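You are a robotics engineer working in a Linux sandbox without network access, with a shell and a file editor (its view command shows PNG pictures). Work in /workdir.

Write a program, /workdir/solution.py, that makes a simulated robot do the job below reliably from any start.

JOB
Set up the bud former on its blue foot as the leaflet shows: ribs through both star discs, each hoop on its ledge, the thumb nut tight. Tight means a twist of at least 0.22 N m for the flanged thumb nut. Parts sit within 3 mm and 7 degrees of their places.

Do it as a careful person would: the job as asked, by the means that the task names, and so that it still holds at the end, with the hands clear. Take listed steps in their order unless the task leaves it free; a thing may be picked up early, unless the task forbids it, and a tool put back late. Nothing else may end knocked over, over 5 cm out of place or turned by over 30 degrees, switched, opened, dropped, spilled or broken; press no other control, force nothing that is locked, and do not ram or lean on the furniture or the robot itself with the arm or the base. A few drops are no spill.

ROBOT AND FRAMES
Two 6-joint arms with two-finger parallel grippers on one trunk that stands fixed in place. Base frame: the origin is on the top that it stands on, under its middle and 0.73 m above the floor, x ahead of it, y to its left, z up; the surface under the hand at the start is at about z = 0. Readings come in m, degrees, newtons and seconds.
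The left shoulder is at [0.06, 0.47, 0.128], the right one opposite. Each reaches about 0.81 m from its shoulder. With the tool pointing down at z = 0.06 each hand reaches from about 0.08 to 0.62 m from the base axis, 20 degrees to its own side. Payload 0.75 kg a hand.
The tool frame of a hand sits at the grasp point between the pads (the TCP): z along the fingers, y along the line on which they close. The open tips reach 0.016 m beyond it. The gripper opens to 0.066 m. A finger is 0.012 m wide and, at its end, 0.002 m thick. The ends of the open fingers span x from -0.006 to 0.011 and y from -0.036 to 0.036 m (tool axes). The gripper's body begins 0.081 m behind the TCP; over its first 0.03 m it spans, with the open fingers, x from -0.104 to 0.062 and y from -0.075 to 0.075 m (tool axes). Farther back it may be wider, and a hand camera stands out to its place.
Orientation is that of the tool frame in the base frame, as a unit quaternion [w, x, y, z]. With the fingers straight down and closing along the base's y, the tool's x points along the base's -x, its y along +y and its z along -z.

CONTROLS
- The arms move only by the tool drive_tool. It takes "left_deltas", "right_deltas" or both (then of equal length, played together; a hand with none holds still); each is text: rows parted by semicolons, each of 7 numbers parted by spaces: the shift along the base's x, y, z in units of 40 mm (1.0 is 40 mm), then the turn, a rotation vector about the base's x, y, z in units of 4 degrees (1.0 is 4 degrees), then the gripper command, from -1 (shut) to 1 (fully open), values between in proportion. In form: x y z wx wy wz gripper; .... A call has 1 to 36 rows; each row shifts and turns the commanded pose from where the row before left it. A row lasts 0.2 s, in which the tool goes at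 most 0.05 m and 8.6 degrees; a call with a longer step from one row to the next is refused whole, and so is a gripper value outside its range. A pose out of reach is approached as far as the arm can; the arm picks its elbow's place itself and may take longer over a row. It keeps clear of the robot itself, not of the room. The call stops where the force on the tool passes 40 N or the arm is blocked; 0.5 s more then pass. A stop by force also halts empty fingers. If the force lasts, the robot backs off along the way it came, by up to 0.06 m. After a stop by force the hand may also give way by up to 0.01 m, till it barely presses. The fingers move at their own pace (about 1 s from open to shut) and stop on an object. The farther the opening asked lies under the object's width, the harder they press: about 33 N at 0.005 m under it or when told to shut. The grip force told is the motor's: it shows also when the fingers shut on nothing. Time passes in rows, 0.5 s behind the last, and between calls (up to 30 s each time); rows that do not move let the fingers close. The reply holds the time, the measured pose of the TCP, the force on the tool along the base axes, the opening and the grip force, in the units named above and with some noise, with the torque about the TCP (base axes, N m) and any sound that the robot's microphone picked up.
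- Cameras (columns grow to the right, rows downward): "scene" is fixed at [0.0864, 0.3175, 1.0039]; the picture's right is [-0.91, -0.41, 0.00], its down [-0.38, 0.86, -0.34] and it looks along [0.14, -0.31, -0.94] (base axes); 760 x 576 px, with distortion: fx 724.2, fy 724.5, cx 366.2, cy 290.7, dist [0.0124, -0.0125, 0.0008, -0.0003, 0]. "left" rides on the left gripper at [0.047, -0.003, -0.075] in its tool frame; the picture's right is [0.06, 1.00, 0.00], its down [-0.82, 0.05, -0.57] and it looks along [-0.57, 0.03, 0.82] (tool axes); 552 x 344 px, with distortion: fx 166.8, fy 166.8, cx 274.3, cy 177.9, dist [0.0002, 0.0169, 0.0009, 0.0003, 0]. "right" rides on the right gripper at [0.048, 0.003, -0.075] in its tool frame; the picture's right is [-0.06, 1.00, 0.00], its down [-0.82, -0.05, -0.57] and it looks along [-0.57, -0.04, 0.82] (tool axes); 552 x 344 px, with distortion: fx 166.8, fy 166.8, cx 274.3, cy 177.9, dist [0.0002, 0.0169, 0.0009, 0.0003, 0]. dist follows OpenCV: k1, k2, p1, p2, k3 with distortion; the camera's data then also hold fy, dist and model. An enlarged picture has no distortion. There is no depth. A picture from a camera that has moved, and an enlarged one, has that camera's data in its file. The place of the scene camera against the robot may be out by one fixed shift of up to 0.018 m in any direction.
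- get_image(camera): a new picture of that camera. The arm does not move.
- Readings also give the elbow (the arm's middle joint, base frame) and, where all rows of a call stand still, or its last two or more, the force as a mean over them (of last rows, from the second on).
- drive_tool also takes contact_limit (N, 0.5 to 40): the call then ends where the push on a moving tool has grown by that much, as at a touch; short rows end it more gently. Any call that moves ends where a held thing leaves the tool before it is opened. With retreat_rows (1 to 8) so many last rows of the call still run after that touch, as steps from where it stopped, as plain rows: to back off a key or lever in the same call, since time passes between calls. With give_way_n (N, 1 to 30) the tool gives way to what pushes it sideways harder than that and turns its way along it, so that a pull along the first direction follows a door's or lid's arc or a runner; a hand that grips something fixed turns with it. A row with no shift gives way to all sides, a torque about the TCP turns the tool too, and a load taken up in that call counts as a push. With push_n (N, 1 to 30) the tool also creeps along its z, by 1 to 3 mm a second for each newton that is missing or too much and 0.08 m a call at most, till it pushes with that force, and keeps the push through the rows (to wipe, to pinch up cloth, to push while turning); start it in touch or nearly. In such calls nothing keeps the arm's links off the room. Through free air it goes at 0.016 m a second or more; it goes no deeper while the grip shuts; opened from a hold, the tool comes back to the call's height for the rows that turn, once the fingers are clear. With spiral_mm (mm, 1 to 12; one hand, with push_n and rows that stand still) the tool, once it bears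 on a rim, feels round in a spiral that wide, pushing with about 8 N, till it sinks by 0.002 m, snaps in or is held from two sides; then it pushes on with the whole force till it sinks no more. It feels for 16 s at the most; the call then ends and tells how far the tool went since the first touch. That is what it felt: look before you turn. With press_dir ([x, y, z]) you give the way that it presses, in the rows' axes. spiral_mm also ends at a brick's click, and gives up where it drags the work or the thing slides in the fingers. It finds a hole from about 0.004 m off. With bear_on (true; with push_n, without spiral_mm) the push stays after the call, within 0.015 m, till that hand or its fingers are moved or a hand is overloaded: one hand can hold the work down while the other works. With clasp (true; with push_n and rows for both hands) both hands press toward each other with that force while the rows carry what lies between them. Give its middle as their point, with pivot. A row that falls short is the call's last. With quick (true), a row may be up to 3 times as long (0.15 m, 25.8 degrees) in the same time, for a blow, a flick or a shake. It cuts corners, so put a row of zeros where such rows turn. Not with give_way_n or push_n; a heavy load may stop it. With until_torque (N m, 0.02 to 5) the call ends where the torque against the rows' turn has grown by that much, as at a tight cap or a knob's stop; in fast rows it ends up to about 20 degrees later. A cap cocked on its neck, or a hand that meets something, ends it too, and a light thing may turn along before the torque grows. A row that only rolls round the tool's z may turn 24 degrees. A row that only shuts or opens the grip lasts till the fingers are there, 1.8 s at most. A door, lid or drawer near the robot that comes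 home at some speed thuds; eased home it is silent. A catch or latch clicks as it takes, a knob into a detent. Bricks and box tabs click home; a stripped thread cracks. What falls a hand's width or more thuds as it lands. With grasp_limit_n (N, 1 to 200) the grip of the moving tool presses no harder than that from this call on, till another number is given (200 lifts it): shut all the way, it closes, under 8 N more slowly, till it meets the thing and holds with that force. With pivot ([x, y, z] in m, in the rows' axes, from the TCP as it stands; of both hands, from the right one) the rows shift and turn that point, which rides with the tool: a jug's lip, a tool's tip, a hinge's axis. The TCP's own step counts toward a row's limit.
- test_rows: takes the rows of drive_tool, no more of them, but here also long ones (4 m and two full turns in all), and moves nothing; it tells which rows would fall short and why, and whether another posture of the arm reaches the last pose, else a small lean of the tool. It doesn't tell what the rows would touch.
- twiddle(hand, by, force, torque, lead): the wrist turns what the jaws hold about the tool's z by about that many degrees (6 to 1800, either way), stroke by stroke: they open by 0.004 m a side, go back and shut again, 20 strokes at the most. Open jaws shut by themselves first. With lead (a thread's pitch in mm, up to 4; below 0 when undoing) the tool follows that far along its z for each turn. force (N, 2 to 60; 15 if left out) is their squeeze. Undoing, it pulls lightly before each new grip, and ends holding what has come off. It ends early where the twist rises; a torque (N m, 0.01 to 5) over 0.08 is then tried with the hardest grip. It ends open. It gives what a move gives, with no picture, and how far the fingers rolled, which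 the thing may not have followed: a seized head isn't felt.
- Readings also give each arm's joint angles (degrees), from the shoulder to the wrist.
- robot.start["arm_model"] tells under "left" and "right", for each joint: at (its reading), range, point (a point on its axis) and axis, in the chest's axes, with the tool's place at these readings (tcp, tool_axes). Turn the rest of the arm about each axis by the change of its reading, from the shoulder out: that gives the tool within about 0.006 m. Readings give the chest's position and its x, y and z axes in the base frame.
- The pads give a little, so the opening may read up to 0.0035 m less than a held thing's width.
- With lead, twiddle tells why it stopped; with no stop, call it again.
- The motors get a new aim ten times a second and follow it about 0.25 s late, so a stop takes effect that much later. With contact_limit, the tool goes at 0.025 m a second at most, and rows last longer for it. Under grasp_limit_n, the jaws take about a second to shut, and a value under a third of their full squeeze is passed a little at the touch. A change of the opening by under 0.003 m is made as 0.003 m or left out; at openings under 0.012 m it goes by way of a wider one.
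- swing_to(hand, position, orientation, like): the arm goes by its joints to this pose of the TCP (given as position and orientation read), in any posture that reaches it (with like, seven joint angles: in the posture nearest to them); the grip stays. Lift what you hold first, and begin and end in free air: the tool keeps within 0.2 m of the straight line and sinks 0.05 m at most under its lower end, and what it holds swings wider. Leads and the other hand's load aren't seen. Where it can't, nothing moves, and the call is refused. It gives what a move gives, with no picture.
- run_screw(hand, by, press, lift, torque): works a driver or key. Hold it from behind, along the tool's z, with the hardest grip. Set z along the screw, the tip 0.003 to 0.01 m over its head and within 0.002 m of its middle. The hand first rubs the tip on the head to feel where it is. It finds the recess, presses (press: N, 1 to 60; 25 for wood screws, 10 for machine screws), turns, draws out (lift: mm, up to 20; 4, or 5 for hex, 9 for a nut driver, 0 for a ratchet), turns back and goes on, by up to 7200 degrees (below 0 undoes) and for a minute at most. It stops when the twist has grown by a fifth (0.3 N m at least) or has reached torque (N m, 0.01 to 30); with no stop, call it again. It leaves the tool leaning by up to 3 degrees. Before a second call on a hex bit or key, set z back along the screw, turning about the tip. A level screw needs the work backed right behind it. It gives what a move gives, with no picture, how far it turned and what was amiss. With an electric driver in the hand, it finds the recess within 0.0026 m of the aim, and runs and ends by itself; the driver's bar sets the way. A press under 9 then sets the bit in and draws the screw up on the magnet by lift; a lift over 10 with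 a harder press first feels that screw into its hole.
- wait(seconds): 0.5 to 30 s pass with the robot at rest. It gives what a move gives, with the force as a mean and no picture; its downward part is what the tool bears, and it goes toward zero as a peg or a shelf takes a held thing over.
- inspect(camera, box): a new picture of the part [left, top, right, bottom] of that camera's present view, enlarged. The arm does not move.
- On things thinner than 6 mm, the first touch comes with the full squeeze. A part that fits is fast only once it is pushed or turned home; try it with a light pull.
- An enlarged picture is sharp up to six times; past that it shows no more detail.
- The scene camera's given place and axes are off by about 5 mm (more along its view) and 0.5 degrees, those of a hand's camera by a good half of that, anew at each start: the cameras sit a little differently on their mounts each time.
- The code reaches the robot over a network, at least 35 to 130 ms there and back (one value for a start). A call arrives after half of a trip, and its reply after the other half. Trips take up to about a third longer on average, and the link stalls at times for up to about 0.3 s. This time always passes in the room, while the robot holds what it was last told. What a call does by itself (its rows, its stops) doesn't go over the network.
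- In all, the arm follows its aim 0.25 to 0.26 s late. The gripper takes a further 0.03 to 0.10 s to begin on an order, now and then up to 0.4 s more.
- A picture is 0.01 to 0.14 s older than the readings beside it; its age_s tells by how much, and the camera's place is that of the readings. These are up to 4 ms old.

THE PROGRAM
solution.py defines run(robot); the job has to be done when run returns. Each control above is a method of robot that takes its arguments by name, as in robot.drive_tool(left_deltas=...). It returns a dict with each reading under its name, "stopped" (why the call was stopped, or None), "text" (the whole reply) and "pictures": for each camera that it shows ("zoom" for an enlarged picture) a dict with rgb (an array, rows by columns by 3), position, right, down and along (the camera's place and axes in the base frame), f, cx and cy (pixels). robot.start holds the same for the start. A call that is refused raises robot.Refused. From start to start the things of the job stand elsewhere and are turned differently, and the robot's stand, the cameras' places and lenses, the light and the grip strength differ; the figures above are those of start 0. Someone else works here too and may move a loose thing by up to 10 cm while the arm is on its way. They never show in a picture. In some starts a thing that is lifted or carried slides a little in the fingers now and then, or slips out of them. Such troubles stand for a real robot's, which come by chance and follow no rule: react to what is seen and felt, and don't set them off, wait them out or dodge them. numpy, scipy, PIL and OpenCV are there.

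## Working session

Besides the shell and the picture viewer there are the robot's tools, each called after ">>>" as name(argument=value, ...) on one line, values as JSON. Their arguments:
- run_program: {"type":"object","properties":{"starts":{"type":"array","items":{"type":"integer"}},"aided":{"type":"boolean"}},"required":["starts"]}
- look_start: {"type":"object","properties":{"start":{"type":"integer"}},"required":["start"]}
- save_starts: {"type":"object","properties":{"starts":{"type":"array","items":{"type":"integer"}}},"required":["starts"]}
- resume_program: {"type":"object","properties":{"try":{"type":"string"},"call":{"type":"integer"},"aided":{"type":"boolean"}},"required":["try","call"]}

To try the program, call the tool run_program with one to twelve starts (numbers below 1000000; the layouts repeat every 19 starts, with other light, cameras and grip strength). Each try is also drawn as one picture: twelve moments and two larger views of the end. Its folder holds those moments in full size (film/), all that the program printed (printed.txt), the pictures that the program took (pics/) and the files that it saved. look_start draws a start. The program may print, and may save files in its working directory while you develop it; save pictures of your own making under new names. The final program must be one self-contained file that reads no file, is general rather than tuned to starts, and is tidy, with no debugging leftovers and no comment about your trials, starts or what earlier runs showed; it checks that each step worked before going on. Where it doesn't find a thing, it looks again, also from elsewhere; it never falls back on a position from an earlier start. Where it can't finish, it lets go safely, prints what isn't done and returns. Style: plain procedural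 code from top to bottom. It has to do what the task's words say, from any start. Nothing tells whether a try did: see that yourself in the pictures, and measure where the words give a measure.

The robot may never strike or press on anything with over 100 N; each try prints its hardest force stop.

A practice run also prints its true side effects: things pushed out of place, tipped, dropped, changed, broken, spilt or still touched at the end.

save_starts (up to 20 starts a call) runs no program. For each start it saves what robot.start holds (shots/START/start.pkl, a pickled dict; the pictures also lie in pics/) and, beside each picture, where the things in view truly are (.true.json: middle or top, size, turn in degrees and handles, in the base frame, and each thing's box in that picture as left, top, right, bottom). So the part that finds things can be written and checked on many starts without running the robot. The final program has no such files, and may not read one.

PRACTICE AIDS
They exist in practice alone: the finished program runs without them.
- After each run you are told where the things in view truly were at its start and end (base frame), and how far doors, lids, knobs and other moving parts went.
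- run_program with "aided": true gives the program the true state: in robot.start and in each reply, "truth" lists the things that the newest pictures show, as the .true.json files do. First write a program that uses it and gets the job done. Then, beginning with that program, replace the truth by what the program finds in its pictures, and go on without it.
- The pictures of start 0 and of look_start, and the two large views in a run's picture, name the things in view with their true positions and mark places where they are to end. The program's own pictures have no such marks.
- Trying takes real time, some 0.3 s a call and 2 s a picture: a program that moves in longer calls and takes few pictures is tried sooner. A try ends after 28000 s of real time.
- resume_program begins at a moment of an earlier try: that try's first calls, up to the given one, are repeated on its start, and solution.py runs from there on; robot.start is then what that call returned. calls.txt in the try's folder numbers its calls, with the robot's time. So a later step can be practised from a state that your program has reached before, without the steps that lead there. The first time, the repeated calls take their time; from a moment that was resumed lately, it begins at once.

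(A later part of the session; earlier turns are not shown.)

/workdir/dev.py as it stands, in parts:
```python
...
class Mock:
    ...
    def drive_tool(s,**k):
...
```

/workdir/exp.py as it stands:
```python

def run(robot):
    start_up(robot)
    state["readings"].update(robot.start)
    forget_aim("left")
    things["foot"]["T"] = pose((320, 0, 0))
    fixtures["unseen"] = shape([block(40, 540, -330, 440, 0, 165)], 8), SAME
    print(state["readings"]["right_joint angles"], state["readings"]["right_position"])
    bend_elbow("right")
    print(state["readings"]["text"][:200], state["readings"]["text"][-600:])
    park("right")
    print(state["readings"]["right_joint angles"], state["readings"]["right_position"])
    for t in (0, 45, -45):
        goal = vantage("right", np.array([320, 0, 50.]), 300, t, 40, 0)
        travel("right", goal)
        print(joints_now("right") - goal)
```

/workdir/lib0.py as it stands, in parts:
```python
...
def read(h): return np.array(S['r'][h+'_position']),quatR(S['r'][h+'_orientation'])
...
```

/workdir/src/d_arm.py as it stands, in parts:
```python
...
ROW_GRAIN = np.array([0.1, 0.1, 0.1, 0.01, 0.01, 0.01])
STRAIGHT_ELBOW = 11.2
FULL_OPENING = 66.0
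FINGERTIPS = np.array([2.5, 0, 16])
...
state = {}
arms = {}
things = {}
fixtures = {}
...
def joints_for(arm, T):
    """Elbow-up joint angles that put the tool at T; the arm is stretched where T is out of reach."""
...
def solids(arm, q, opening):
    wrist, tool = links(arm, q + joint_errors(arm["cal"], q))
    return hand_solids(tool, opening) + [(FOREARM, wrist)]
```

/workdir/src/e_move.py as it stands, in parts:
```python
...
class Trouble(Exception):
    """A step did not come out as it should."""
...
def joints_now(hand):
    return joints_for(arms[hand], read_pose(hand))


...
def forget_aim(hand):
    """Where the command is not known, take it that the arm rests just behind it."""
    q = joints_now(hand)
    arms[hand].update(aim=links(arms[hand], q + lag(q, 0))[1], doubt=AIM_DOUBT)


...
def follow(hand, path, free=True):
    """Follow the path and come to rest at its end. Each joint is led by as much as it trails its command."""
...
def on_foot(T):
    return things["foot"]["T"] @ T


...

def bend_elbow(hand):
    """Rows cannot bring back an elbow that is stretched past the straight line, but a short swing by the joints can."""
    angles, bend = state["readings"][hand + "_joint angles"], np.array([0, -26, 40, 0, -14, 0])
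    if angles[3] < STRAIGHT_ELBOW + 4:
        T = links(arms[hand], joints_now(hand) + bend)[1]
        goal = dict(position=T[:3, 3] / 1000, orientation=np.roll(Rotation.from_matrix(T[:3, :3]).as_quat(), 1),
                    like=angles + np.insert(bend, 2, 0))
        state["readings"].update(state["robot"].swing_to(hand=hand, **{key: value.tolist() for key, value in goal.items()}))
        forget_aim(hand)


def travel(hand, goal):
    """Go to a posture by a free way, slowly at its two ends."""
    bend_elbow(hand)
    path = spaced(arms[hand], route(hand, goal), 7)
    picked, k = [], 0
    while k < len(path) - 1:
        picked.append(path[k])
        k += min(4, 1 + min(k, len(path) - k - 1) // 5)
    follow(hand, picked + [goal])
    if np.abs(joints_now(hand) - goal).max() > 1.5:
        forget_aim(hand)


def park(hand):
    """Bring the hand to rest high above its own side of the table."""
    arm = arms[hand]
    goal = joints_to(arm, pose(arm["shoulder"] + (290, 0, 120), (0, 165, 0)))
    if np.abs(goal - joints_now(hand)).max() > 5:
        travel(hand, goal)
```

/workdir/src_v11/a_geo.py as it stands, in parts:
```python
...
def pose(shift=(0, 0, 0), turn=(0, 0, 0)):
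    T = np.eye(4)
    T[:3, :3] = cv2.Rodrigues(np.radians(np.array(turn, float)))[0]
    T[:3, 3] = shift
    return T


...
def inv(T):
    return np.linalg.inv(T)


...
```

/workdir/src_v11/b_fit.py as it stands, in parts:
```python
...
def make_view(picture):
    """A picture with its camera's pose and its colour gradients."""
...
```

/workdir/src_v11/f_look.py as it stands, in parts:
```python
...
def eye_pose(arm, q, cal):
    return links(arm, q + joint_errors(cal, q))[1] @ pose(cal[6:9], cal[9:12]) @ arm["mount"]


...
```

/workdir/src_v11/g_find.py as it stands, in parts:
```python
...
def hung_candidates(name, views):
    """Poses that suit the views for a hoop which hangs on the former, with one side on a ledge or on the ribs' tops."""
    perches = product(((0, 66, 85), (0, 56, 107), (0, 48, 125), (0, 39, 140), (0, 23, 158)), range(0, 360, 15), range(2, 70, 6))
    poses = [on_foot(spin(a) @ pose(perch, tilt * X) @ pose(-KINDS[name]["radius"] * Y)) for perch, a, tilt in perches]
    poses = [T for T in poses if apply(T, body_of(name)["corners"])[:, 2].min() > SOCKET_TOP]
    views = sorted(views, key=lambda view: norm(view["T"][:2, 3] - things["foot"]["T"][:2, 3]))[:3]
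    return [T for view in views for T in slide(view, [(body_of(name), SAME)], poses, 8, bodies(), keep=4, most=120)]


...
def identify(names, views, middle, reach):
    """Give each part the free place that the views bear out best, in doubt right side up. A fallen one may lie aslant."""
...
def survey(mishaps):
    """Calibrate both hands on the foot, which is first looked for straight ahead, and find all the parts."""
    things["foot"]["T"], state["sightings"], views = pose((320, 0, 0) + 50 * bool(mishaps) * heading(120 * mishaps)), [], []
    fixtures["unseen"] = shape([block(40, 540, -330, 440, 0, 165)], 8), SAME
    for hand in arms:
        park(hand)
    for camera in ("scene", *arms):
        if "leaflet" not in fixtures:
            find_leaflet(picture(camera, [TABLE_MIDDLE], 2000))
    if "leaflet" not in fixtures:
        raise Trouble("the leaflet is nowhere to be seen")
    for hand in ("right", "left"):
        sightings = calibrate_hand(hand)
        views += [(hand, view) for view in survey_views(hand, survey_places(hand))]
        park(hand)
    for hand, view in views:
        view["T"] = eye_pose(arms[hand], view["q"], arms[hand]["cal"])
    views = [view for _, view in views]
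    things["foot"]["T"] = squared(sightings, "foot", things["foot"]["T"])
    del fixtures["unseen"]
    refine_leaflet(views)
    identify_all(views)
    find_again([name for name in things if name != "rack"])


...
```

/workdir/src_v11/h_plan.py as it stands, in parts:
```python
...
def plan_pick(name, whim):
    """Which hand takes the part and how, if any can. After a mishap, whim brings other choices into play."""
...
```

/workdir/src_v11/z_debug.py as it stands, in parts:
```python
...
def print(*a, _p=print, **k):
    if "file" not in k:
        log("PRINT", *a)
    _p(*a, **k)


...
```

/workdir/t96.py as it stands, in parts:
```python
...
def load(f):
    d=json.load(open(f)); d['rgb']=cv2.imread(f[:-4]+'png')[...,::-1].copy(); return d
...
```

>>> resume_program(try="039_start184", call=1)

```text
start 184: the program crashed; ended at 15 s after 3 calls; force stops 0; side effects: none; picture: runs/047_start184/film.png
truly, at the start (base frame, m): plywood rib middle [0.227, 0.123, 0.082], turned -97.0 degrees; plywood rib middle [0.262, 0.119, 0.082], turned -97.0 degrees; plywood rib middle [0.298, 0.114, 0.082], turned -97.0 degrees; plywood rib middle [0.334, 0.11, 0.082], turned -97.0 degrees; plywood rib middle [0.369, 0.105, 0.082], turned -97.0 degrees; plywood rib middle [0.405, 0.101, 0.082], turned -97.0 degrees; plywood rib middle [0.441, 0.097, 0.082], turned -97.0 degrees; plywood rib middle [0.477, 0.092, 0.082], turned -97.0 degrees; short sleeve middle [0.213, -0.04, 0.018], turned -112.0 degrees; wide star disc middle [0.216, 0.303, 0.028], turned 164.0 degrees; long sleeve middle [0.146, 0.034, 0.026], turned 133.0 degrees; narrow star disc middle [0.414, 0.247, 0.028], turned 164.0 degrees; large former hoop middle [0.201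, -0.225, 0.03], turned -175.0 degrees; middle former hoop middle [0.358, -0.211, 0.03], turned -175.0 degrees; small former hoop middle [0.201, -0.225, 0.03], turned -175.0 degrees; flanged thumb nut middle [0.147, 0.148, 0.01], turned -179.0 degrees
truly, at the end (base frame, m): plywood rib middle [0.227, 0.123, 0.082], turned -97.0 degrees; plywood rib middle [0.262, 0.119, 0.082], turned -97.0 degrees; plywood rib middle [0.298, 0.114, 0.082], turned -97.0 degrees; plywood rib middle [0.334, 0.11, 0.082], turned -97.0 degrees; plywood rib middle [0.369, 0.105, 0.082], turned -97.0 degrees; plywood rib middle [0.405, 0.101, 0.082], turned -97.0 degrees; plywood rib middle [0.441, 0.097, 0.082], turned -97.0 degrees; plywood rib middle [0.477, 0.092, 0.082], turned -97.0 degrees; short sleeve middle [0.213, -0.04, 0.018], turned -112.0 degrees; wide star disc middle [0.216, 0.303, 0.028], turned 164.0 degrees; long sleeve middle [0.146, 0.034, 0.026], turned 133.0 degrees; narrow star disc middle [0.414, 0.247, 0.028], turned 164.0 degrees; large former hoop middle [0.201, -0.225, 0.03], turned -175.0 degrees; middle former hoop middle [0.358, -0.211, 0.03], turned -175.0 degrees; small former hoop middle [0.201, -0.225, 0.03], turned -175.0 degrees; flanged thumb nut middle [0.147, 0.148, 0.01], turned -179.0 degrees
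[56.5, 50.9, 0.0, 10.1, 0.0, 119.5, 56.4] [0.3529, -0.0269, 0.2167]
clock: 7.0
left_position: [0.3487, 0.47, 0.2554]
left_orientation: [0.141, 0.0, 0.99, -0.005]
left_contact_force: [-1.4, -0.8, -0.8]
left_torque: [0.13, -0.05, 0.04]
left_grip_width: 0.0661
left_finge 8, -0.8]
left_torque: [0.13, -0.05, 0.04]
left_grip_width: 0.0661
left_finger_force: 0.1
left_joint angles: [-0.5, -23.8, 0.0, 109.9, 0.7, 77.7, -0.6]
left_elbow: [-0.006, 0.4692, 0.427]
right_position: [0.3437, -0.041, 0.2426]
right_orientation: [-0.001, 0.0, 1.0, -0.003]
right_contact_force: [8.7, 11.9, 11.6]
right_torque: [0.48, -0.27, 0.0]
right_grip_width: 0.0661
right_finger_force: 0.0
right_joint angles: [56.6, 52.1, 0.0, 1.8, -0.1, 126.5, 56.4]
right_elbow: [0.2111, -0.242, 0.266]
chest position: [-0.0001, -0.0002, 0.1281]
chest axes: [[1.0, 0.0, 0.0], [0.0, 1.0, 0.0], [0.0, 0.0, 1.0]]
Traceback (most recent call last):
  File "solution.py", line 2230, in run
    park("right")
    ~~~~^^^^^^^^^
  File "solution.py", line 825, in park
    travel(hand, goal)
    ~~~~~~^^^^^^^^^^^^
  File "solution.py", line 815, in travel
    follow(hand, picked + [goal])
    ~~~~~~^^^^^^^^^^^^^^^^^^^^^^^
  File "solution.py", line 2214, in follow
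    _follow(hand, path, free)
    ~~~~~~~^^^^^^^^^^^^^^^^^^
  File "solution.py", line 674, in follow
    drive(hand, rows + [rows[-1]] * 2 + [path[-1] + lag(path[-1], 0)])
    ~~~~~^^^^^^^^^^^^^^^^^^^^^^^^^^^^^^^^^^^^^^^^^^^^^^^^^^^^^^^^^^^^^
  File "solution.py", line 643, in drive
    play(hand, steps, **options)
    ~~~~^^^^^^^^^^^^^^^^^^^^^^^^
  File "solution.py", line 2206, in play
    _play(hand, steps, **options)
    ~~~~~^^^^^^^^^^^^^^^^^^^^^^^^
  File "solution.py", line 629, in play
    raise Trouble(f"the {hand} hand was stopped: {reply['stopped']}")
<run_path>.Trouble: the right hand was stopped: stopped in row 30 (right hand): the arm was blocked; the commanded pose is now the measured one
```

```bash
cd /workdir && cat > t97.py <<'E'
import pickle, sys, glob, json, os, zlib, numpy as np
src=''.join(open(f).read() for f in sorted(glob.glob('src/[a-y]_*.py')))+open('src/z_debug.py').read()
os.chdir('/tmp/w'); exec(src)
d=pickle.loads(zlib.decompress(open('/tmp/w/state_175.pkl','rb').read()))
state.update(d['state']); arms.update(d['arms']); things.update(d['things']); fixtures.update(d['fixtures'])
def log(*a): print(*[round(float(x),2) if isinstance(x,(float,np.floating)) else x for x in a], file=sys.stdout)
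def view(n,hand):
    f='/workdir/runs/039_start175/pics/%d_zoom.json'%n
    p=json.load(open(f)); p['rgb']=cv2.imread(f[:-4]+'png')[...,::-1].copy()
    v=make_view(p); T=v['T'].copy(); u,_,vt=np.linalg.svd(T[:3,:3]); T[:3,:3]=u@vt
    q=joints_for(arms[hand],T@inv(arms[hand]['mount']))
    v.update(q=q,T=eye_pose(arms[hand],q,arms[hand]['cal']),fingers=solids(arms[hand],q,16)[:2])
    return v
name='large hoop'
things[name].update(touched=True,T=None,last=[on_foot(pose((0,0,73)))])
views=[view(n,'left') for n in (606,608,610)]
import time; t=time.time()
identify([name],views,things['foot']['T'][:3,3],160)
print(things[name]['T'], time.time()-t, file=sys.stdout)
if things[name]['T'] is not None:
    print(plan_pick(name,1), file=sys.stdout)
E
python3 t97.py 2>&1 | tail -40
```

```text
cand large hoop [322.5   28.71  29.97] 0.01 0.53
cand large hoop [322.26  28.04  25.39] 11.13 0.49
cand large hoop [322.28  14.64  33.96] 14.7 0.41
cand large hoop [322.3   14.09  34.08] 14.0 0.4
cand large hoop [322.95  14.46  29.23] 17.06 0.39
cand large hoop [334.92  -5.98  93.97] 56.25 0.31
cand large hoop [320.33   3.32 101.89] 51.98 0.31
cand large hoop [306.39   7.55  92.69] 58.89 0.27
cand large hoop [430.53 107.64  19.33] 4.48 0.26
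cand large hoop [318.79   4.38 100.05] 53.51 0.26
cand large hoop [438.36 106.71   2.04] 0.01 0.25
cand large hoop [236.15 -63.84  30.03] 0.02 0.25
cand large hoop [311.74  14.22  90.78] 60.53 0.25
cand large hoop [440.58  22.77   2.14] 0.02 0.25
cand large hoop [464.88  21.99  30.03] 0.01 0.25
cand large hoop [244.06 -62.81  34.07] 6.73 0.25
cand large hoop [285.31 -55.11  30.12] 0.02 0.24
cand large hoop [246.45 -94.37   2.03] 0.01 0.23
cand large hoop [287.18 -62.53   2.07] 0.01 0.22
cand large hoop [323.97  -7.36 121.5 ] 25.22 0.2
cand large hoop [280.85 -63.77  14.  ] 5.29 0.2
cand large hoop [283.32 -55.25  30.48] 8.07 0.19
cand large hoop [464.95  22.08  28.66] 10.07 0.18
cand large hoop [335.91 -26.23 101.97] 7.89 0.17
cand large hoop [330.17 -21.89 112.87] 10.07 0.17
cand large hoop [252.79 -79.19  15.66] 8.84 0.16
None 22.279520273208618
```

```bash
cd /workdir && cat > solution.py <<'E'
import numpy as np
def run(robot):
    def show(tag, r):
        print(tag, r.get("clock"), r.get("right_joint angles"), r.get("right_position"), r.get("right_contact_force"), r.get("stopped"), [l for l in r["text"].split("\n") if "reach" in l or "swing" in l or "swung" in l or "posture" in l])
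    def attempt(tag, f, **k):
        try:
            r = f(**k); show(tag, r); return r
        except robot.Refused as e:
            print(tag, "refused", e)
    print(robot.start["arm_model"]["right"])
    r = attempt("test", robot.test_rows, right_deltas="-1 -2 1 0 0 0 1")
    print(r["text"][-600:])
    r = attempt("park", robot.swing_to, hand="right", position=[0.35, -0.47, 0.27], orientation=[0.131, 0, 0.991, 0], like=[0, -23.5, 0, 109.8, 0, 77.5, 0])
    r = attempt("still", robot.drive_tool, right_deltas="0 0 0 0 0 0 1;0 0 0.1 0 0 0 1;0 0 0 0 0 0 1")
E
```

```text
(no output)
```

>>> resume_program(try="039_start184", call=1)

```text
start 184: the program ran to its end; ended at 10 s after 3 calls; force stops 0; side effects: none; picture: runs/048_start184/film.png
truly, at the start (base frame, m): plywood rib middle [0.227, 0.123, 0.082], turned -97.0 degrees; plywood rib middle [0.262, 0.119, 0.082], turned -97.0 degrees; plywood rib middle [0.298, 0.114, 0.082], turned -97.0 degrees; plywood rib middle [0.334, 0.11, 0.082], turned -97.0 degrees; plywood rib middle [0.369, 0.105, 0.082], turned -97.0 degrees; plywood rib middle [0.405, 0.101, 0.082], turned -97.0 degrees; plywood rib middle [0.441, 0.097, 0.082], turned -97.0 degrees; plywood rib middle [0.477, 0.092, 0.082], turned -97.0 degrees; short sleeve middle [0.213, -0.04, 0.018], turned -112.0 degrees; wide star disc middle [0.216, 0.303, 0.028], turned 164.0 degrees; long sleeve middle [0.146, 0.034, 0.026], turned 133.0 degrees; narrow star disc middle [0.414, 0.247, 0.028], turned 164.0 degrees; large former hoop middle [0.201, -0.225, 0.03], turned -175.0 degrees; middle former hoop middle [0.358, -0.211, 0.03], turned -175.0 degrees; small former hoop middle [0.201, -0.225, 0.03], turned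 -175.0 degrees; flanged thumb nut middle [0.147, 0.148, 0.01], turned -179.0 degrees
truly, at the end (base frame, m): plywood rib middle [0.227, 0.123, 0.082], turned -97.0 degrees; plywood rib middle [0.262, 0.119, 0.082], turned -97.0 degrees; plywood rib middle [0.298, 0.114, 0.082], turned -97.0 degrees; plywood rib middle [0.334, 0.11, 0.082], turned -97.0 degrees; plywood rib middle [0.369, 0.105, 0.082], turned -97.0 degrees; plywood rib middle [0.405, 0.101, 0.082], turned -97.0 degrees; plywood rib middle [0.441, 0.097, 0.082], turned -97.0 degrees; plywood rib middle [0.477, 0.092, 0.082], turned -97.0 degrees; short sleeve middle [0.213, -0.04, 0.018], turned -112.0 degrees; wide star disc middle [0.216, 0.303, 0.028], turned 164.0 degrees; long sleeve middle [0.146, 0.034, 0.026], turned 133.0 degrees; narrow star disc middle [0.414, 0.247, 0.028], turned 164.0 degrees; large former hoop middle [0.201, -0.225, 0.03], turned -175.0 degrees; middle former hoop middle [0.358, -0.211, 0.03], turned -175.0 degrees; small former hoop middle [0.201, -0.225, 0.03], turned -175.0 degrees; flanged thumb nut middle [0.147, 0.148, 0.01], turned -179.0 degrees
{'at': [56.52, 51.04, 0.0, 9.77, 0.0, 119.61, 56.44], 'range': [[-175.0, 175.0], [-104.0, 70.0], [0.0, 0.0], [2.0, 178.0], [-175.0, 175.0], [-105.0, 126.0], [-175.0, 175.0]], 'point': [[0.06, -0.47, -0.048], [0.06, -0.47, 0.0], [0.06, -0.47, 0.0], [0.2093, -0.2442, 0.1424], [0.3056, -0.0986, 0.2399], [0.3538, -0.0257, 0.2887], [0.3534, -0.0264, 0.1839]], 'axis': [[0.0, 0.0, 1.0], [-0.8341, 0.5516, 0.0], [0.0, 0.0, 0.0], [-0.8341, 0.5516, 0.0], [0.4815, 0.7282, 0.4877], [-0.8341, 0.5516, 0.0], [-0.0041, -0.0062, -1.0]], 'slides': [False, False, False, False, False, False, False], 'tcp': [0.353, -0.027, 0.0889], 'tool_axes':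 [[-1.0, -0.0007, 0.0033], [-0.0007, 1.0, -0.0062], [-0.0033, -0.0062, -1.0]]}
test None None None None None ['every row is in reach']
every row is in reach
park 8.1 [4.4, 42.0, 0.0, 1.0, -0.2, 127.1, 4.3] [0.5427, -0.4333, 0.3338] [-12.4, 0.0, -17.1] None []
still 9.8 [2.5, 41.9, 0.0, 1.1, -0.3, 127.1, 2.3] [0.5431, -0.4495, 0.3346] [-9.0, -0.6, -8.2] stopped in row 3 (right hand): the arm was blocked; the commanded pose is now the measured one []
```

```bash
cd /workdir && cat > solution.py <<'E'
import numpy as np
def run(robot):
    def show(tag, r):
        print(tag, r.get("clock"), r.get("right_joint angles"), r.get("right_position"), r.get("right_contact_force"), r.get("stopped"), [l[:150] for l in r["text"].split("\n") if "reach" in l or "swing" in l or "swung" in l or "posture" in l])
    def go(tag, d, n=1):
        row = "%.4f %.4f %.4f 0 0 0 1" % tuple(np.array(d) / 40 / n)
        r = robot.drive_tool(right_deltas=";".join([row] * n + ["0 0 0 0 0 0 1"] * 2)); show(tag, r); return r
    out = np.array([0.49, 0.74, 0.46])
    go("up", (0, 0, 15), 2)
    go("out", out * 10, 2)
    go("in", -out * 18, 2)
    go("in", -out * 10, 2)
    go("in", -out * 10, 2)
E
```

```text
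(no output)
```

>>> resume_program(try="039_start184", call=1)

```text
start 184: the program ran to its end; ended at 11 s after 5 calls; force stops 0; side effects: none; picture: runs/049_start184/film.png
truly, at the start (base frame, m): plywood rib middle [0.227, 0.123, 0.082], turned -97.0 degrees; plywood rib middle [0.262, 0.119, 0.082], turned -97.0 degrees; plywood rib middle [0.298, 0.114, 0.082], turned -97.0 degrees; plywood rib middle [0.334, 0.11, 0.082], turned -97.0 degrees; plywood rib middle [0.369, 0.105, 0.082], turned -97.0 degrees; plywood rib middle [0.405, 0.101, 0.082], turned -97.0 degrees; plywood rib middle [0.441, 0.097, 0.082], turned -97.0 degrees; plywood rib middle [0.477, 0.092, 0.082], turned -97.0 degrees; short sleeve middle [0.213, -0.04, 0.018], turned -112.0 degrees; wide star disc middle [0.216, 0.303, 0.028], turned 164.0 degrees; long sleeve middle [0.146, 0.034, 0.026], turned 133.0 degrees; narrow star disc middle [0.414, 0.247, 0.028], turned 164.0 degrees; large former hoop middle [0.201, -0.225, 0.03], turned -175.0 degrees; middle former hoop middle [0.358, -0.211, 0.03], turned -175.0 degrees; small former hoop middle [0.201, -0.225, 0.03], turned -175.0 degrees; flanged thumb nut middle [0.147, 0.148, 0.01], turned -179.0 degrees
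truly, at the end (base frame, m): plywood rib middle [0.227, 0.123, 0.082], turned -97.0 degrees; plywood rib middle [0.262, 0.119, 0.082], turned -97.0 degrees; plywood rib middle [0.298, 0.114, 0.082], turned -97.0 degrees; plywood rib middle [0.334, 0.11, 0.082], turned -97.0 degrees; plywood rib middle [0.369, 0.105, 0.082], turned -97.0 degrees; plywood rib middle [0.405, 0.101, 0.082], turned -97.0 degrees; plywood rib middle [0.441, 0.097, 0.082], turned -97.0 degrees; plywood rib middle [0.477, 0.092, 0.082], turned -97.0 degrees; short sleeve middle [0.213, -0.04, 0.018], turned -112.0 degrees; wide star disc middle [0.216, 0.303, 0.028], turned 164.0 degrees; long sleeve middle [0.146, 0.034, 0.026], turned 133.0 degrees; narrow star disc middle [0.414, 0.247, 0.028], turned 164.0 degrees; large former hoop middle [0.201, -0.225, 0.03], turned -175.0 degrees; middle former hoop middle [0.358, -0.211, 0.03], turned -175.0 degrees; small former hoop middle [0.201, -0.225, 0.03], turned -175.0 degrees; flanged thumb nut middle [0.147, 0.148, 0.01], turned -179.0 degrees
up 6.1 [56.5, 51.0, 0.0, 9.9, 0.0, 119.6, 56.4] [0.3529, -0.0269, 0.2166] [-0.2, 1.0, -0.4] None ['right hand out of reach, approached as far as the arm can: row 1 (row 1: the arm is stretched; short by 0.006 m and 0.0 degrees)']
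out 6.9 [56.5, 51.0, 0.0, 9.9, 0.0, 119.6, 56.4] [0.3529, -0.0269, 0.2167] [-0.2, 1.4, -0.9] None ['right hand out of reach, approached as far as the arm can: row 1 (row 1: the arm is stretched; short by 0.005 m and 0.0 degrees)']
in 8.3 [56.5, 54.3, 0.0, 1.8, 0.1, 124.9, 56.4] [0.3489, -0.0331, 0.2223] [8.0, 12.0, 12.0] None []
in 9.8 [56.5, 54.3, 0.0, 1.8, 0.1, 124.9, 56.4] [0.3489, -0.0331, 0.2224] [6.5, 10.8, 10.6] None []
in 11.2 [56.5, 54.3, 0.0, 1.7, 0.1, 124.9, 56.4] [0.349, -0.0331, 0.2223] [6.0, 9.1, 8.5] None []
```

```bash
cd /workdir && python3 - <<'E'
import re
s=open('src/e_move.py').read()
a=s.index('def bend_elbow'); b=s.index('def travel')
s=s[:a]+s[b:].replace('    bend_elbow(hand)\n','')
s=s.replace('''def park(hand):''','''def bend_elbow(hand):
    """A stretched elbow may bend the wrong way. With the wrist pitched to its limit, only the right way is left to it."""
    if state["readings"][hand + "_joint angles"][3] < STRAIGHT_ELBOW + 5:
        q = joints_now(hand)
        pitched = np.r_[q[0], q[1] - 2, q[2] + 2, 0, PITCH_LIMIT, q[5]]
        follow(hand, [q, *np.linspace(q, pitched, 5)[1:], *np.linspace(pitched, pitched + (0, -20, 30, 0, 0, 0), 16)[1:]], False)


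def park(hand):''')
open('src/e_move.py','w').write(s)
s=open('src/d_arm.py').read()
s=s.replace('STRAIGHT_ELBOW = 11.2\n','STRAIGHT_ELBOW, PITCH_LIMIT = 11.2, 125.8\n'); open('src/d_arm.py','w').write(s)
s=open('src/g_find.py').read()
a='''    for hand in arms:
        park(hand)
    for camera'''
assert a in s
s=s.replace(a,'''    for hand in arms:
        bend_elbow(hand)
        park(hand)
    for camera'''); open('src/g_find.py','w').write(s)
E
./build.sh exp.py /tmp/w/state_184.pkl
```

```text
(no output)
```

>>> resume_program(try="039_start184", call=1)

```text
start 184: the program ran to its end; ended at 35 s after 5 calls; force stops 0; side effects: none; picture: runs/050_start184/film.png
truly, at the start (base frame, m): plywood rib middle [0.227, 0.123, 0.082], turned -97.0 degrees; plywood rib middle [0.262, 0.119, 0.082], turned -97.0 degrees; plywood rib middle [0.298, 0.114, 0.082], turned -97.0 degrees; plywood rib middle [0.334, 0.11, 0.082], turned -97.0 degrees; plywood rib middle [0.369, 0.105, 0.082], turned -97.0 degrees; plywood rib middle [0.405, 0.101, 0.082], turned -97.0 degrees; plywood rib middle [0.441, 0.097, 0.082], turned -97.0 degrees; plywood rib middle [0.477, 0.092, 0.082], turned -97.0 degrees; short sleeve middle [0.213, -0.04, 0.018], turned -112.0 degrees; wide star disc middle [0.216, 0.303, 0.028], turned 164.0 degrees; long sleeve middle [0.146, 0.034, 0.026], turned 133.0 degrees; narrow star disc middle [0.414, 0.247, 0.028], turned 164.0 degrees; large former hoop middle [0.201, -0.225, 0.03], turned -175.0 degrees; middle former hoop middle [0.358, -0.211, 0.03], turned -175.0 degrees; small former hoop middle [0.201, -0.225, 0.03], turned -175.0 degrees; flanged thumb nut middle [0.147, 0.148, 0.01], turned -179.0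 degrees
truly, at the end (base frame, m): plywood rib middle [0.227, 0.123, 0.082], turned -97.0 degrees; plywood rib middle [0.262, 0.119, 0.082], turned -97.0 degrees; plywood rib middle [0.298, 0.114, 0.082], turned -97.0 degrees; plywood rib middle [0.334, 0.11, 0.082], turned -97.0 degrees; plywood rib middle [0.369, 0.105, 0.082], turned -97.0 degrees; plywood rib middle [0.405, 0.101, 0.082], turned -97.0 degrees; plywood rib middle [0.441, 0.097, 0.082], turned -97.0 degrees; plywood rib middle [0.477, 0.092, 0.082], turned -97.0 degrees; short sleeve middle [0.213, -0.04, 0.018], turned -112.0 degrees; wide star disc middle [0.216, 0.303, 0.028], turned 164.0 degrees; long sleeve middle [0.146, 0.034, 0.026], turned 133.0 degrees; narrow star disc middle [0.414, 0.247, 0.028], turned 164.0 degrees; large former hoop middle [0.201, -0.225, 0.03], turned -175.0 degrees; middle former hoop middle [0.358, -0.211, 0.03], turned -175.0 degrees; small former hoop middle [0.201, -0.225, 0.03], turned -175.0 degrees; flanged thumb nut middle [0.147, 0.148, 0.01], turned -179.0 degrees
[56.5, 50.9, 0.0, 10.1, 0.0, 119.5, 56.4] [0.3529, -0.0269, 0.2167]
clock: 10.3
left_position: [0.3487, 0.4701, 0.2554]
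left_orientation: [0.141, 0.0, 0.99, -0.005]
left_contact_force: [-1.2, -0.6, -0.4]
left_torque: [0.12, -0.03, 0.04]
left_grip_width: 0.0661
left_fi eft_finger_force: 0.1
left_joint angles: [-0.5, -23.8, 0.0, 109.8, 0.7, 77.7, -0.6]
left_elbow: [-0.006, 0.4692, 0.427]
right_position: [0.2884, -0.125, 0.2799]
right_orientation: [-0.076, -0.002, 0.99, -0.115]
right_contact_force: [0.9, 1.3, -1.0]
right_torque: [0.18, -0.21, -0.05]
right_grip_width: 0.0661
right_finger_force: 0.0
right_joint angles: [56.5, 26.2, 0.0, 44.1, 0.0, 125.6, 56.3]
right_elbow: [0.1631, -0.3151, 0.3711]
right joints allow a turn about the tool's z of: [0.0, 0.0]
chest position: [-0.0001, -0.0002, 0.1281]
chest axes: [[1.0, 0.0, 0.0], [0.0, 1.0, 0.0], [0.0, 0.0, 1.0]]
[-1.7, -23.6, 0.0, 108.5, 1.8, 78.9, -2.1] [0.349, -0.4724, 0.2615]
[ 0.29  0.52 -0.24 -0.21  0.15  0.21]
[-0.27  0.17 -0.47 -0.05  0.53  0.18]
[ 0.07 -0.19  0.12 -0.07 -0.02  0.04]
```

>>> resume_program(try="039_start184", call=2)

```text
start 184: the program crashed; ended at 27 s after 4 calls; force stops 0; side effects: none; picture: runs/051_start184/film.png
truly, at the start (base frame, m): plywood rib middle [0.227, 0.123, 0.082], turned -97.0 degrees; plywood rib middle [0.262, 0.119, 0.082], turned -97.0 degrees; plywood rib middle [0.298, 0.114, 0.082], turned -97.0 degrees; plywood rib middle [0.334, 0.11, 0.082], turned -97.0 degrees; plywood rib middle [0.369, 0.105, 0.082], turned -97.0 degrees; plywood rib middle [0.405, 0.101, 0.082], turned -97.0 degrees; plywood rib middle [0.441, 0.097, 0.082], turned -97.0 degrees; plywood rib middle [0.477, 0.092, 0.082], turned -97.0 degrees; short sleeve middle [0.213, -0.04, 0.018], turned -112.0 degrees; wide star disc middle [0.216, 0.303, 0.028], turned 164.0 degrees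; long sleeve middle [0.146, 0.034, 0.026], turned 133.0 degrees; narrow star disc middle [0.414, 0.247, 0.028], turned 164.0 degrees; large former hoop middle [0.201, -0.225, 0.03], turned -175.0 degrees; middle former hoop middle [0.358, -0.211, 0.03], turned -175.0 degrees; small former hoop middle [0.201, -0.225, 0.03], turned -175.0 degrees; flanged thumb nut middle [0.147, 0.148, 0.01], turned -179.0 degrees
truly, at the end (base frame, m): plywood rib middle [0.227, 0.123, 0.082], turned -97.0 degrees; plywood rib middle [0.262, 0.119, 0.082], turned -97.0 degrees; plywood rib middle [0.298, 0.114, 0.082], turned -97.0 degrees; plywood rib middle [0.334, 0.11, 0.082], turned -97.0 degrees; plywood rib middle [0.369, 0.105, 0.082], turned -97.0 degrees; plywood rib middle [0.405, 0.101, 0.082], turned -97.0 degrees; plywood rib middle [0.441, 0.097, 0.082], turned -97.0 degrees; plywood rib middle [0.477, 0.092, 0.082], turned -97.0 degrees; short sleeve middle [0.213, -0.04, 0.018], turned -112.0 degrees; wide star disc middle [0.216, 0.303, 0.028], turned 164.0 degrees; long sleeve middle [0.146, 0.034, 0.026], turned 133.0 degrees; narrow star disc middle [0.414, 0.247, 0.028], turned 164.0 degrees; large former hoop middle [0.201, -0.225, 0.03], turned -175.0 degrees; middle former hoop middle [0.358, -0.211, 0.03], turned -175.0 degrees; small former hoop middle [0.201, -0.225, 0.03], turned -175.0 degrees; flanged thumb nut middle [0.147, 0.148, 0.01], turned -179.0 degrees
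[3.1, 41.4, 0.0, 1.0, 1.8, 127.1, 4.2] [0.5409, -0.4388, 0.3388]
clock: 13.7
left_position: [0.3488, 0.4701, 0.2555]
left_orientation: [0.141, 0.0, 0.99, -0.005]
left_contact_force: [-1.5, -1.1, -0.3]
left_torque: [0.04, -0.03, 0.02]
left_grip_width: 0.0661
left_fi , -0.4471, 0.3312]
right_orientation: [0.084, 0.0, 0.996, 0.018]
right_contact_force: [-0.3, 0.9, -6.9]
right_torque: [-0.05, 0.2, -0.1]
right_grip_width: 0.0661
right_finger_force: 0.1
right_joint angles: [2.0, 38.6, 0.0, 8.8, 2.1, 123.0, 3.2]
right_elbow: [0.2939, -0.4622, 0.3249]
right hand out of reach, approached as far as the arm can: row 1 (row 1: the arm is stretched; short by 0.032 m and 1.0 degrees)
right joints allow a turn about the tool's z of: [170.0, -170.0]
chest position: [-0.0001, -0.0002, 0.1281]
chest axes: [[1.0, 0.0, 0.0], [0.0, 1.0, 0.0], [0.0, 0.0, 1.0]]
stops so far: 1
[1.9, 37.1, 0.0, 10.3, 2.1, 121.7, 3.2] [0.5466, -0.4475, 0.3379]
[ -5.75  42.61 -80.43   0.21  61.04  -0.04]
Traceback (most recent call last):
  File "solution.py", line 2231, in run
    travel("right", goal)
    ~~~~~~^^^^^^^^^^^^^^^
  File "solution.py", line 803, in travel
    follow(hand, picked + [goal])
    ~~~~~~^^^^^^^^^^^^^^^^^^^^^^^
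  File "solution.py", line 2211, in follow
    _follow(hand, path, free)
    ~~~~~~~^^^^^^^^^^^^^^^^^^
  File "solution.py", line 674, in follow
    drive(hand, rows + [rows[-1]] * 2 + [path[-1] + lag(path[-1], 0)])
    ~~~~~^^^^^^^^^^^^^^^^^^^^^^^^^^^^^^^^^^^^^^^^^^^^^^^^^^^^^^^^^^^^^
  File "solution.py", line 643, in drive
    play(hand, steps, **options)
    ~~~~^^^^^^^^^^^^^^^^^^^^^^^^
  File "solution.py", line 2203, in play
    _play(hand, steps, **options)
    ~~~~~^^^^^^^^^^^^^^^^^^^^^^^^
  File "solution.py", line 629, in play
    raise Trouble(f"the {hand} hand was stopped: {reply['stopped']}")
<run_path>.Trouble: the right hand was stopped: stopped in row 23 (right hand): the arm was blocked; the commanded pose is now the measured one
```

```bash
cd /workdir && cp src/g_find.py /tmp/g_find_keep.py && sed -i 's/range(0, 360, 15), range(2, 70, 6))/range(0, 360, 15), range(2, 125, 6))/' src/g_find.py && cat >> t97.py <<'E'
E
sed -i 's/^if things\[name\]\[.T.\] is not None:/if True:\n    pass\nif things[name]["T"] is not None:/' t97.py; time python3 t97.py 2>&1 | cut -c1-200 | awk 'NR<6 || !/^cand/'
```

```text
cand large hoop [322.5   28.71  29.97] 0.01 0.53
cand large hoop [322.26  28.04  25.39] 11.13 0.49
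cand large hoop [322.28  14.64  33.96] 14.7 0.41
cand large hoop [322.95  14.46  29.23] 17.06 0.39
cand large hoop [336.19 -53.84  93.3 ] 126.58 0.4
None 23.19778847694397
real	0m24.800s
user	0m24.932s
sys	0m0.135s
```

```bash
cd /workdir && cp /tmp/g_find_keep.py src/g_find.py && python3 - <<'E'
s=open('src/e_move.py').read()
a=s.index('def bend_elbow'); b=s.index('def park')
s=s[:a]+'''def bend_elbow(hand):
    """A stretched elbow may bend the wrong way. With the wrist pitched to its limit, only the right way is left to it."""
    for _ in range(3):
        if state["readings"][hand + "_joint angles"][3] > STRAIGHT_ELBOW + 5:
            return
        q = joints_now(hand)
        pitched = np.r_[q[0], q[1] - 2, q[2] + 2, 0, PITCH_LIMIT, q[5]]
        follow(hand, [*np.linspace(q, pitched, 5), *np.linspace(pitched, pitched + (0, -20, 30, 0, 0, 0), 16)[1:]], False)
        forget_aim(hand)
    raise Trouble(f"the {hand} elbow does not bend")


'''+s[b:]
open('src/e_move.py','w').write(s)
E
sed -i 's/    forget_aim("left")/    forget_aim("left"); forget_aim("right")/' exp.py && ./build.sh exp.py /tmp/w/state_184.pkl
```

```text
(no output)
```

>>> resume_program(try="039_start184", call=2)

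```text
start 184: the program crashed; ended at 15 s after 3 calls; force stops 0; side effects: none; picture: runs/052_start184/film.png
truly, at the start (base frame, m): plywood rib middle [0.227, 0.123, 0.082], turned -97.0 degrees; plywood rib middle [0.262, 0.119, 0.082], turned -97.0 degrees; plywood rib middle [0.298, 0.114, 0.082], turned -97.0 degrees; plywood rib middle [0.334, 0.11, 0.082], turned -97.0 degrees; plywood rib middle [0.369, 0.105, 0.082], turned -97.0 degrees; plywood rib middle [0.405, 0.101, 0.082], turned -97.0 degrees; plywood rib middle [0.441, 0.097, 0.082], turned -97.0 degrees; plywood rib middle [0.477, 0.092, 0.082], turned -97.0 degrees; short sleeve middle [0.213, -0.04, 0.018], turned -112.0 degrees; wide star disc middle [0.216, 0.303, 0.028], turned 164.0 degrees; long sleeve middle [0.146, 0.034, 0.026], turned 133.0 degrees; narrow star disc middle [0.414, 0.247, 0.028], turned 164.0 degrees; large former hoop middle [0.201, -0.225, 0.03], turned -175.0 degrees; middle former hoop middle [0.358, -0.211, 0.03], turned -175.0 degrees; small former hoop middle [0.201, -0.225, 0.03], turned -175.0 degrees; flanged thumb nut middle [0.147, 0.148, 0.01], turned -179.0 degrees
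truly, at the end (base frame, m): plywood rib middle [0.227, 0.123, 0.082], turned -97.0 degrees; plywood rib middle [0.262, 0.119, 0.082], turned -97.0 degrees; plywood rib middle [0.298, 0.114, 0.082], turned -97.0 degrees; plywood rib middle [0.334, 0.11, 0.082], turned -97.0 degrees; plywood rib middle [0.369, 0.105, 0.082], turned -97.0 degrees; plywood rib middle [0.405, 0.101, 0.082], turned -97.0 degrees; plywood rib middle [0.441, 0.097, 0.082], turned -97.0 degrees; plywood rib middle [0.477, 0.092, 0.082], turned -97.0 degrees; short sleeve middle [0.213, -0.04, 0.018], turned -112.0 degrees; wide star disc middle [0.216, 0.303, 0.028], turned 164.0 degrees; long sleeve middle [0.146, 0.034, 0.026], turned 133.0 degrees; narrow star disc middle [0.414, 0.247, 0.028], turned 164.0 degrees; large former hoop middle [0.201, -0.225, 0.03], turned -175.0 degrees; middle former hoop middle [0.358, -0.211, 0.03], turned -175.0 degrees; small former hoop middle [0.201, -0.225, 0.03], turned -175.0 degrees; flanged thumb nut middle [0.147, 0.148, 0.01], turned -179.0 degrees
[3.1, 41.4, 0.0, 1.0, 1.8, 127.1, 4.2] [0.5409, -0.4388, 0.3388]
Traceback (most recent call last):
  File "solution.py", line 2229, in run
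    bend_elbow("right")
    ~~~~~~~~~~^^^^^^^^^
  File "solution.py", line 817, in bend_elbow
    raise Trouble(f"the {hand} elbow does not bend")
<run_path>.Trouble: the right elbow does not bend
```

```bash
cd /workdir && python3 - <<'E'
s=open('src/e_move.py').read()
a='''        pitched = np.r_[q[0], q[1] - 2, q[2] + 2, 0, PITCH_LIMIT, q[5]]
        follow(hand, [*np.linspace(q, pitched, 5), *np.linspace(pitched, pitched + (0, -20, 30, 0, 0, 0), 16)[1:]], False)
'''
assert a in s
s=s.replace(a,'''        straight = q + (q[2] - 2) * np.array([0, 0.5, -1, 0, 0.5, 0])
        pitched = np.r_[straight[:3], 0, PITCH_LIMIT, q[5]]
        follow(hand, [q, *np.linspace(straight, pitched, 4), *np.linspace(pitched, pitched + (0, -20, 30, 0, 0, 0), 16)], False)
''')
open('src/e_move.py','w').write(s)
E
./build.sh exp.py /tmp/w/state_184.pkl
```

```text
(no output)
```

>>> resume_program(try="039_start184", call=2)

```text
start 184: the program crashed; ended at 13 s after 0 calls; force stops 0; side effects: none; picture: runs/053_start184/film.png
truly, at the start (base frame, m): plywood rib middle [0.227, 0.123, 0.082], turned -97.0 degrees; plywood rib middle [0.262, 0.119, 0.082], turned -97.0 degrees; plywood rib middle [0.298, 0.114, 0.082], turned -97.0 degrees; plywood rib middle [0.334, 0.11, 0.082], turned -97.0 degrees; plywood rib middle [0.369, 0.105, 0.082], turned -97.0 degrees; plywood rib middle [0.405, 0.101, 0.082], turned -97.0 degrees; plywood rib middle [0.441, 0.097, 0.082], turned -97.0 degrees; plywood rib middle [0.477, 0.092, 0.082], turned -97.0 degrees; short sleeve middle [0.213, -0.04, 0.018], turned -112.0 degrees; wide star disc middle [0.216, 0.303, 0.028], turned 164.0 degrees; long sleeve middle [0.146, 0.034, 0.026], turned 133.0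 degrees; narrow star disc middle [0.414, 0.247, 0.028], turned 164.0 degrees; large former hoop middle [0.201, -0.225, 0.03], turned -175.0 degrees; middle former hoop middle [0.358, -0.211, 0.03], turned -175.0 degrees; small former hoop middle [0.201, -0.225, 0.03], turned -175.0 degrees; flanged thumb nut middle [0.147, 0.148, 0.01], turned -179.0 degrees
truly, at the end (base frame, m): plywood rib middle [0.227, 0.123, 0.082], turned -97.0 degrees; plywood rib middle [0.262, 0.119, 0.082], turned -97.0 degrees; plywood rib middle [0.298, 0.114, 0.082], turned -97.0 degrees; plywood rib middle [0.334, 0.11, 0.082], turned -97.0 degrees; plywood rib middle [0.369, 0.105, 0.082], turned -97.0 degrees; plywood rib middle [0.405, 0.101, 0.082], turned -97.0 degrees; plywood rib middle [0.441, 0.097, 0.082], turned -97.0 degrees; plywood rib middle [0.477, 0.092, 0.082], turned -97.0 degrees; short sleeve middle [0.213, -0.04, 0.018], turned -112.0 degrees; wide star disc middle [0.216, 0.303, 0.028], turned 164.0 degrees; long sleeve middle [0.146, 0.034, 0.026], turned 133.0 degrees; narrow star disc middle [0.414, 0.247, 0.028], turned 164.0 degrees; large former hoop middle [0.201, -0.225, 0.03], turned -175.0 degrees; middle former hoop middle [0.358, -0.211, 0.03], turned -175.0 degrees; small former hoop middle [0.201, -0.225, 0.03], turned -175.0 degrees; flanged thumb nut middle [0.147, 0.148, 0.01], turned -179.0 degrees
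[3.1, 41.4, 0.0, 1.0, 1.8, 127.1, 4.2] [0.5409, -0.4388, 0.3388]
Traceback (most recent call last):
  File "solution.py", line 2230, in run
    bend_elbow("right")
    ~~~~~~~~~~^^^^^^^^^
  File "solution.py", line 816, in bend_elbow
    follow(hand, [q, *np.linspace(straight, pitched, 4), *np.linspace(pitched, pitched + (0, -20, 30, 0, 0, 0), 16)], False)
    ~~~~~~^^^^^^^^^^^^^^^^^^^^^^^^^^^^^^^^^^^^^^^^^^^^^^^^^^^^^^^^^^^^^^^^^^^^^^^^^^^^^^^^^^^^^^^^^^^^^^^^^^^^^^^^^^^^^^^^^^
  File "solution.py", line 2216, in follow
    _follow(hand, path, free)
    ~~~~~~~^^^^^^^^^^^^^^^^^^
  File "solution.py", line 674, in follow
    drive(hand, rows + [rows[-1]] * 2 + [path[-1] + lag(path[-1], 0)])
    ~~~~~^^^^^^^^^^^^^^^^^^^^^^^^^^^^^^^^^^^^^^^^^^^^^^^^^^^^^^^^^^^^^
  File "solution.py", line 636, in drive
    raise Trouble(f"the {hand} arm does not reach that far")
<run_path>.Trouble: the right arm does not reach that far
```

>>> resume_program(try="039_start184", call=1)

```text
start 184: the program ran to its end; ended at 35 s after 5 calls; force stops 0; side effects: none; picture: runs/054_start184/film.png
truly, at the start (base frame, m): plywood rib middle [0.227, 0.123, 0.082], turned -97.0 degrees; plywood rib middle [0.262, 0.119, 0.082], turned -97.0 degrees; plywood rib middle [0.298, 0.114, 0.082], turned -97.0 degrees; plywood rib middle [0.334, 0.11, 0.082], turned -97.0 degrees; plywood rib middle [0.369, 0.105, 0.082], turned -97.0 degrees; plywood rib middle [0.405, 0.101, 0.082], turned -97.0 degrees; plywood rib middle [0.441, 0.097, 0.082], turned -97.0 degrees; plywood rib middle [0.477, 0.092, 0.082], turned -97.0 degrees; short sleeve middle [0.213, -0.04, 0.018], turned -112.0 degrees; wide star disc middle [0.216, 0.303, 0.028], turned 164.0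 degrees; long sleeve middle [0.146, 0.034, 0.026], turned 133.0 degrees; narrow star disc middle [0.414, 0.247, 0.028], turned 164.0 degrees; large former hoop middle [0.201, -0.225, 0.03], turned -175.0 degrees; middle former hoop middle [0.358, -0.211, 0.03], turned -175.0 degrees; small former hoop middle [0.201, -0.225, 0.03], turned -175.0 degrees; flanged thumb nut middle [0.147, 0.148, 0.01], turned -179.0 degrees
truly, at the end (base frame, m): plywood rib middle [0.227, 0.123, 0.082], turned -97.0 degrees; plywood rib middle [0.262, 0.119, 0.082], turned -97.0 degrees; plywood rib middle [0.298, 0.114, 0.082], turned -97.0 degrees; plywood rib middle [0.334, 0.11, 0.082], turned -97.0 degrees; plywood rib middle [0.369, 0.105, 0.082], turned -97.0 degrees; plywood rib middle [0.405, 0.101, 0.082], turned -97.0 degrees; plywood rib middle [0.441, 0.097, 0.082], turned -97.0 degrees; plywood rib middle [0.477, 0.092, 0.082], turned -97.0 degrees; short sleeve middle [0.213, -0.04, 0.018], turned -112.0 degrees; wide star disc middle [0.216, 0.303, 0.028], turned 164.0 degrees; long sleeve middle [0.146, 0.034, 0.026], turned 133.0 degrees; narrow star disc middle [0.414, 0.247, 0.028], turned 164.0 degrees; large former hoop middle [0.201, -0.225, 0.03], turned -175.0 degrees; middle former hoop middle [0.358, -0.211, 0.03], turned -175.0 degrees; small former hoop middle [0.201, -0.225, 0.03], turned -175.0 degrees; flanged thumb nut middle [0.147, 0.148, 0.01], turned -179.0 degrees
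[56.5, 50.9, 0.0, 10.1, 0.0, 119.5, 56.4] [0.3529, -0.0269, 0.2167]
clock: 10.5
left_position: [0.3488, 0.4701, 0.2554]
left_orientation: [0.141, 0.0, 0.99, -0.005]
left_contact_force: [-1.2, -0.6, -0.4]
left_torque: [0.12, -0.03, 0.04]
left_grip_width: 0.0661
left_fi r_force: 0.1
left_joint angles: [-0.5, -23.8, 0.0, 109.8, 0.7, 77.7, -0.6]
left_elbow: [-0.006, 0.4692, 0.427]
right_position: [0.2931, -0.1174, 0.2578]
right_orientation: [-0.089, -0.002, 0.987, -0.134]
right_contact_force: [-5.2, -8.1, -7.9]
right_torque: [0.18, -0.16, -0.02]
right_grip_width: 0.0661
right_finger_force: 0.0
right_joint angles: [56.5, 29.4, 0.0, 43.8, 0.0, 125.4, 56.3]
right_elbow: [0.1701, -0.3041, 0.3601]
right joints allow a turn about the tool's z of: [110.0, -230.0]
chest position: [-0.0001, -0.0002, 0.1281]
chest axes: [[1.0, 0.0, 0.0], [0.0, 1.0, 0.0], [0.0, 0.0, 1.0]]
[0.0, -23.1, 0.0, 110.4, -0.2, 77.5, 0.0] [0.3491, -0.471, 0.2488]
[ 0.25  0.21  0.16 -0.5   0.03  0.7 ]
[-0.04  0.44 -0.72 -0.33  0.45  0.41]
[ 0.09 -0.01 -0.22 -0.28  0.47  0.15]
```

```bash
cd /workdir && sed -i 's/straight = q + (q\[2\] - 2) \* np.array/straight = q + (q[2] - np.clip(q[2], 2, 7.5)) * np.array/' src/e_move.py && grep -n "straight = " src/e_move.py && ./build.sh exp.py /tmp/w/state_184.pkl
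```

```text
225:        straight = q + (q[2] - np.clip(q[2], 2, 7.5)) * np.array([0, 0.5, -1, 0, 0.5, 0])
```

>>> resume_program(try="039_start184", call=2)

```text
start 184: the program ran to its end; ended at 42 s after 5 calls; force stops 0; side effects: none; picture: runs/055_start184/film.png
truly, at the start (base frame, m): plywood rib middle [0.227, 0.123, 0.082], turned -97.0 degrees; plywood rib middle [0.262, 0.119, 0.082], turned -97.0 degrees; plywood rib middle [0.298, 0.114, 0.082], turned -97.0 degrees; plywood rib middle [0.334, 0.11, 0.082], turned -97.0 degrees; plywood rib middle [0.369, 0.105, 0.082], turned -97.0 degrees; plywood rib middle [0.405, 0.101, 0.082], turned -97.0 degrees; plywood rib middle [0.441, 0.097, 0.082], turned -97.0 degrees; plywood rib middle [0.477, 0.092, 0.082], turned -97.0 degrees; short sleeve middle [0.213, -0.04, 0.018], turned -112.0 degrees; wide star disc middle [0.216, 0.303, 0.028], turned 164.0 degrees; long sleeve middle [0.146, 0.034, 0.026], turned 133.0 degrees; narrow star disc middle [0.414, 0.247, 0.028], turned 164.0 degrees; large former hoop middle [0.201, -0.225, 0.03], turned -175.0 degrees; middle former hoop middle [0.358, -0.211, 0.03], turned -175.0 degrees; small former hoop middle [0.201, -0.225, 0.03], turned -175.0 degrees; flanged thumb nut middle [0.147, 0.148, 0.01], turned -179.0 degrees
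truly, at the end (base frame, m): plywood rib middle [0.227, 0.123, 0.082], turned -97.0 degrees; plywood rib middle [0.262, 0.119, 0.082], turned -97.0 degrees; plywood rib middle [0.298, 0.114, 0.082], turned -97.0 degrees; plywood rib middle [0.334, 0.11, 0.082], turned -97.0 degrees; plywood rib middle [0.369, 0.105, 0.082], turned -97.0 degrees; plywood rib middle [0.405, 0.101, 0.082], turned -97.0 degrees; plywood rib middle [0.441, 0.097, 0.082], turned -97.0 degrees; plywood rib middle [0.477, 0.092, 0.082], turned -97.0 degrees; short sleeve middle [0.213, -0.04, 0.018], turned -112.0 degrees; wide star disc middle [0.216, 0.303, 0.028], turned 164.0 degrees; long sleeve middle [0.146, 0.034, 0.026], turned 133.0 degrees; narrow star disc middle [0.414, 0.247, 0.028], turned 164.0 degrees; large former hoop middle [0.201, -0.225, 0.03], turned -175.0 degrees; middle former hoop middle [0.358, -0.211, 0.03], turned -175.0 degrees; small former hoop middle [0.201, -0.225, 0.03], turned -175.0 degrees; flanged thumb nut middle [0.147, 0.148, 0.01], turned -179.0 degrees
[3.1, 41.4, 0.0, 1.0, 1.8, 127.1, 4.2] [0.5409, -0.4388, 0.3388]
clock: 17.9
left_position: [0.3488, 0.4702, 0.2555]
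left_orientation: [0.141, -0.001, 0.99, -0.005]
left_contact_force: [-1.3, -1.0, 0.0]
left_torque: [0.03, -0.02, 0.02]
left_grip_width: 0.0661
left_ left_joint angles: [-0.6, -23.7, 0.0, 109.8, 0.8, 77.7, -0.6]
left_elbow: [-0.006, 0.4692, 0.427]
right_position: [0.4232, -0.4494, 0.3517]
right_orientation: [-0.059, 0.006, 0.998, -0.001]
right_contact_force: [-8.9, -0.2, -13.1]
right_torque: [0.14, -0.98, 0.01]
right_grip_width: 0.0661
right_finger_force: 0.1
right_joint angles: [3.1, 12.5, 0.0, 49.2, 0.3, 125.1, 3.9]
right_elbow: [0.1829, -0.4632, 0.4079]
right joints allow a turn about the tool's z of: [170.0, -170.0]
chest position: [-0.0001, -0.0002, 0.1281]
chest axes: [[1.0, 0.0, 0.0], [0.0, 1.0, 0.0], [0.0, 0.0, 1.0]]
stops so far: 1
[-0.1, -22.7, 0.0, 110.0, -0.1, 78.2, -0.4] [0.3488, -0.4711, 0.2484]
[ 0.31  0.29 -0.23 -0.62  0.41  0.69]
[-0.13  0.04  0.01 -0.11  0.18 -0.1 ]
[-0.15  0.07 -0.15 -0.12  0.29  0.11]
```

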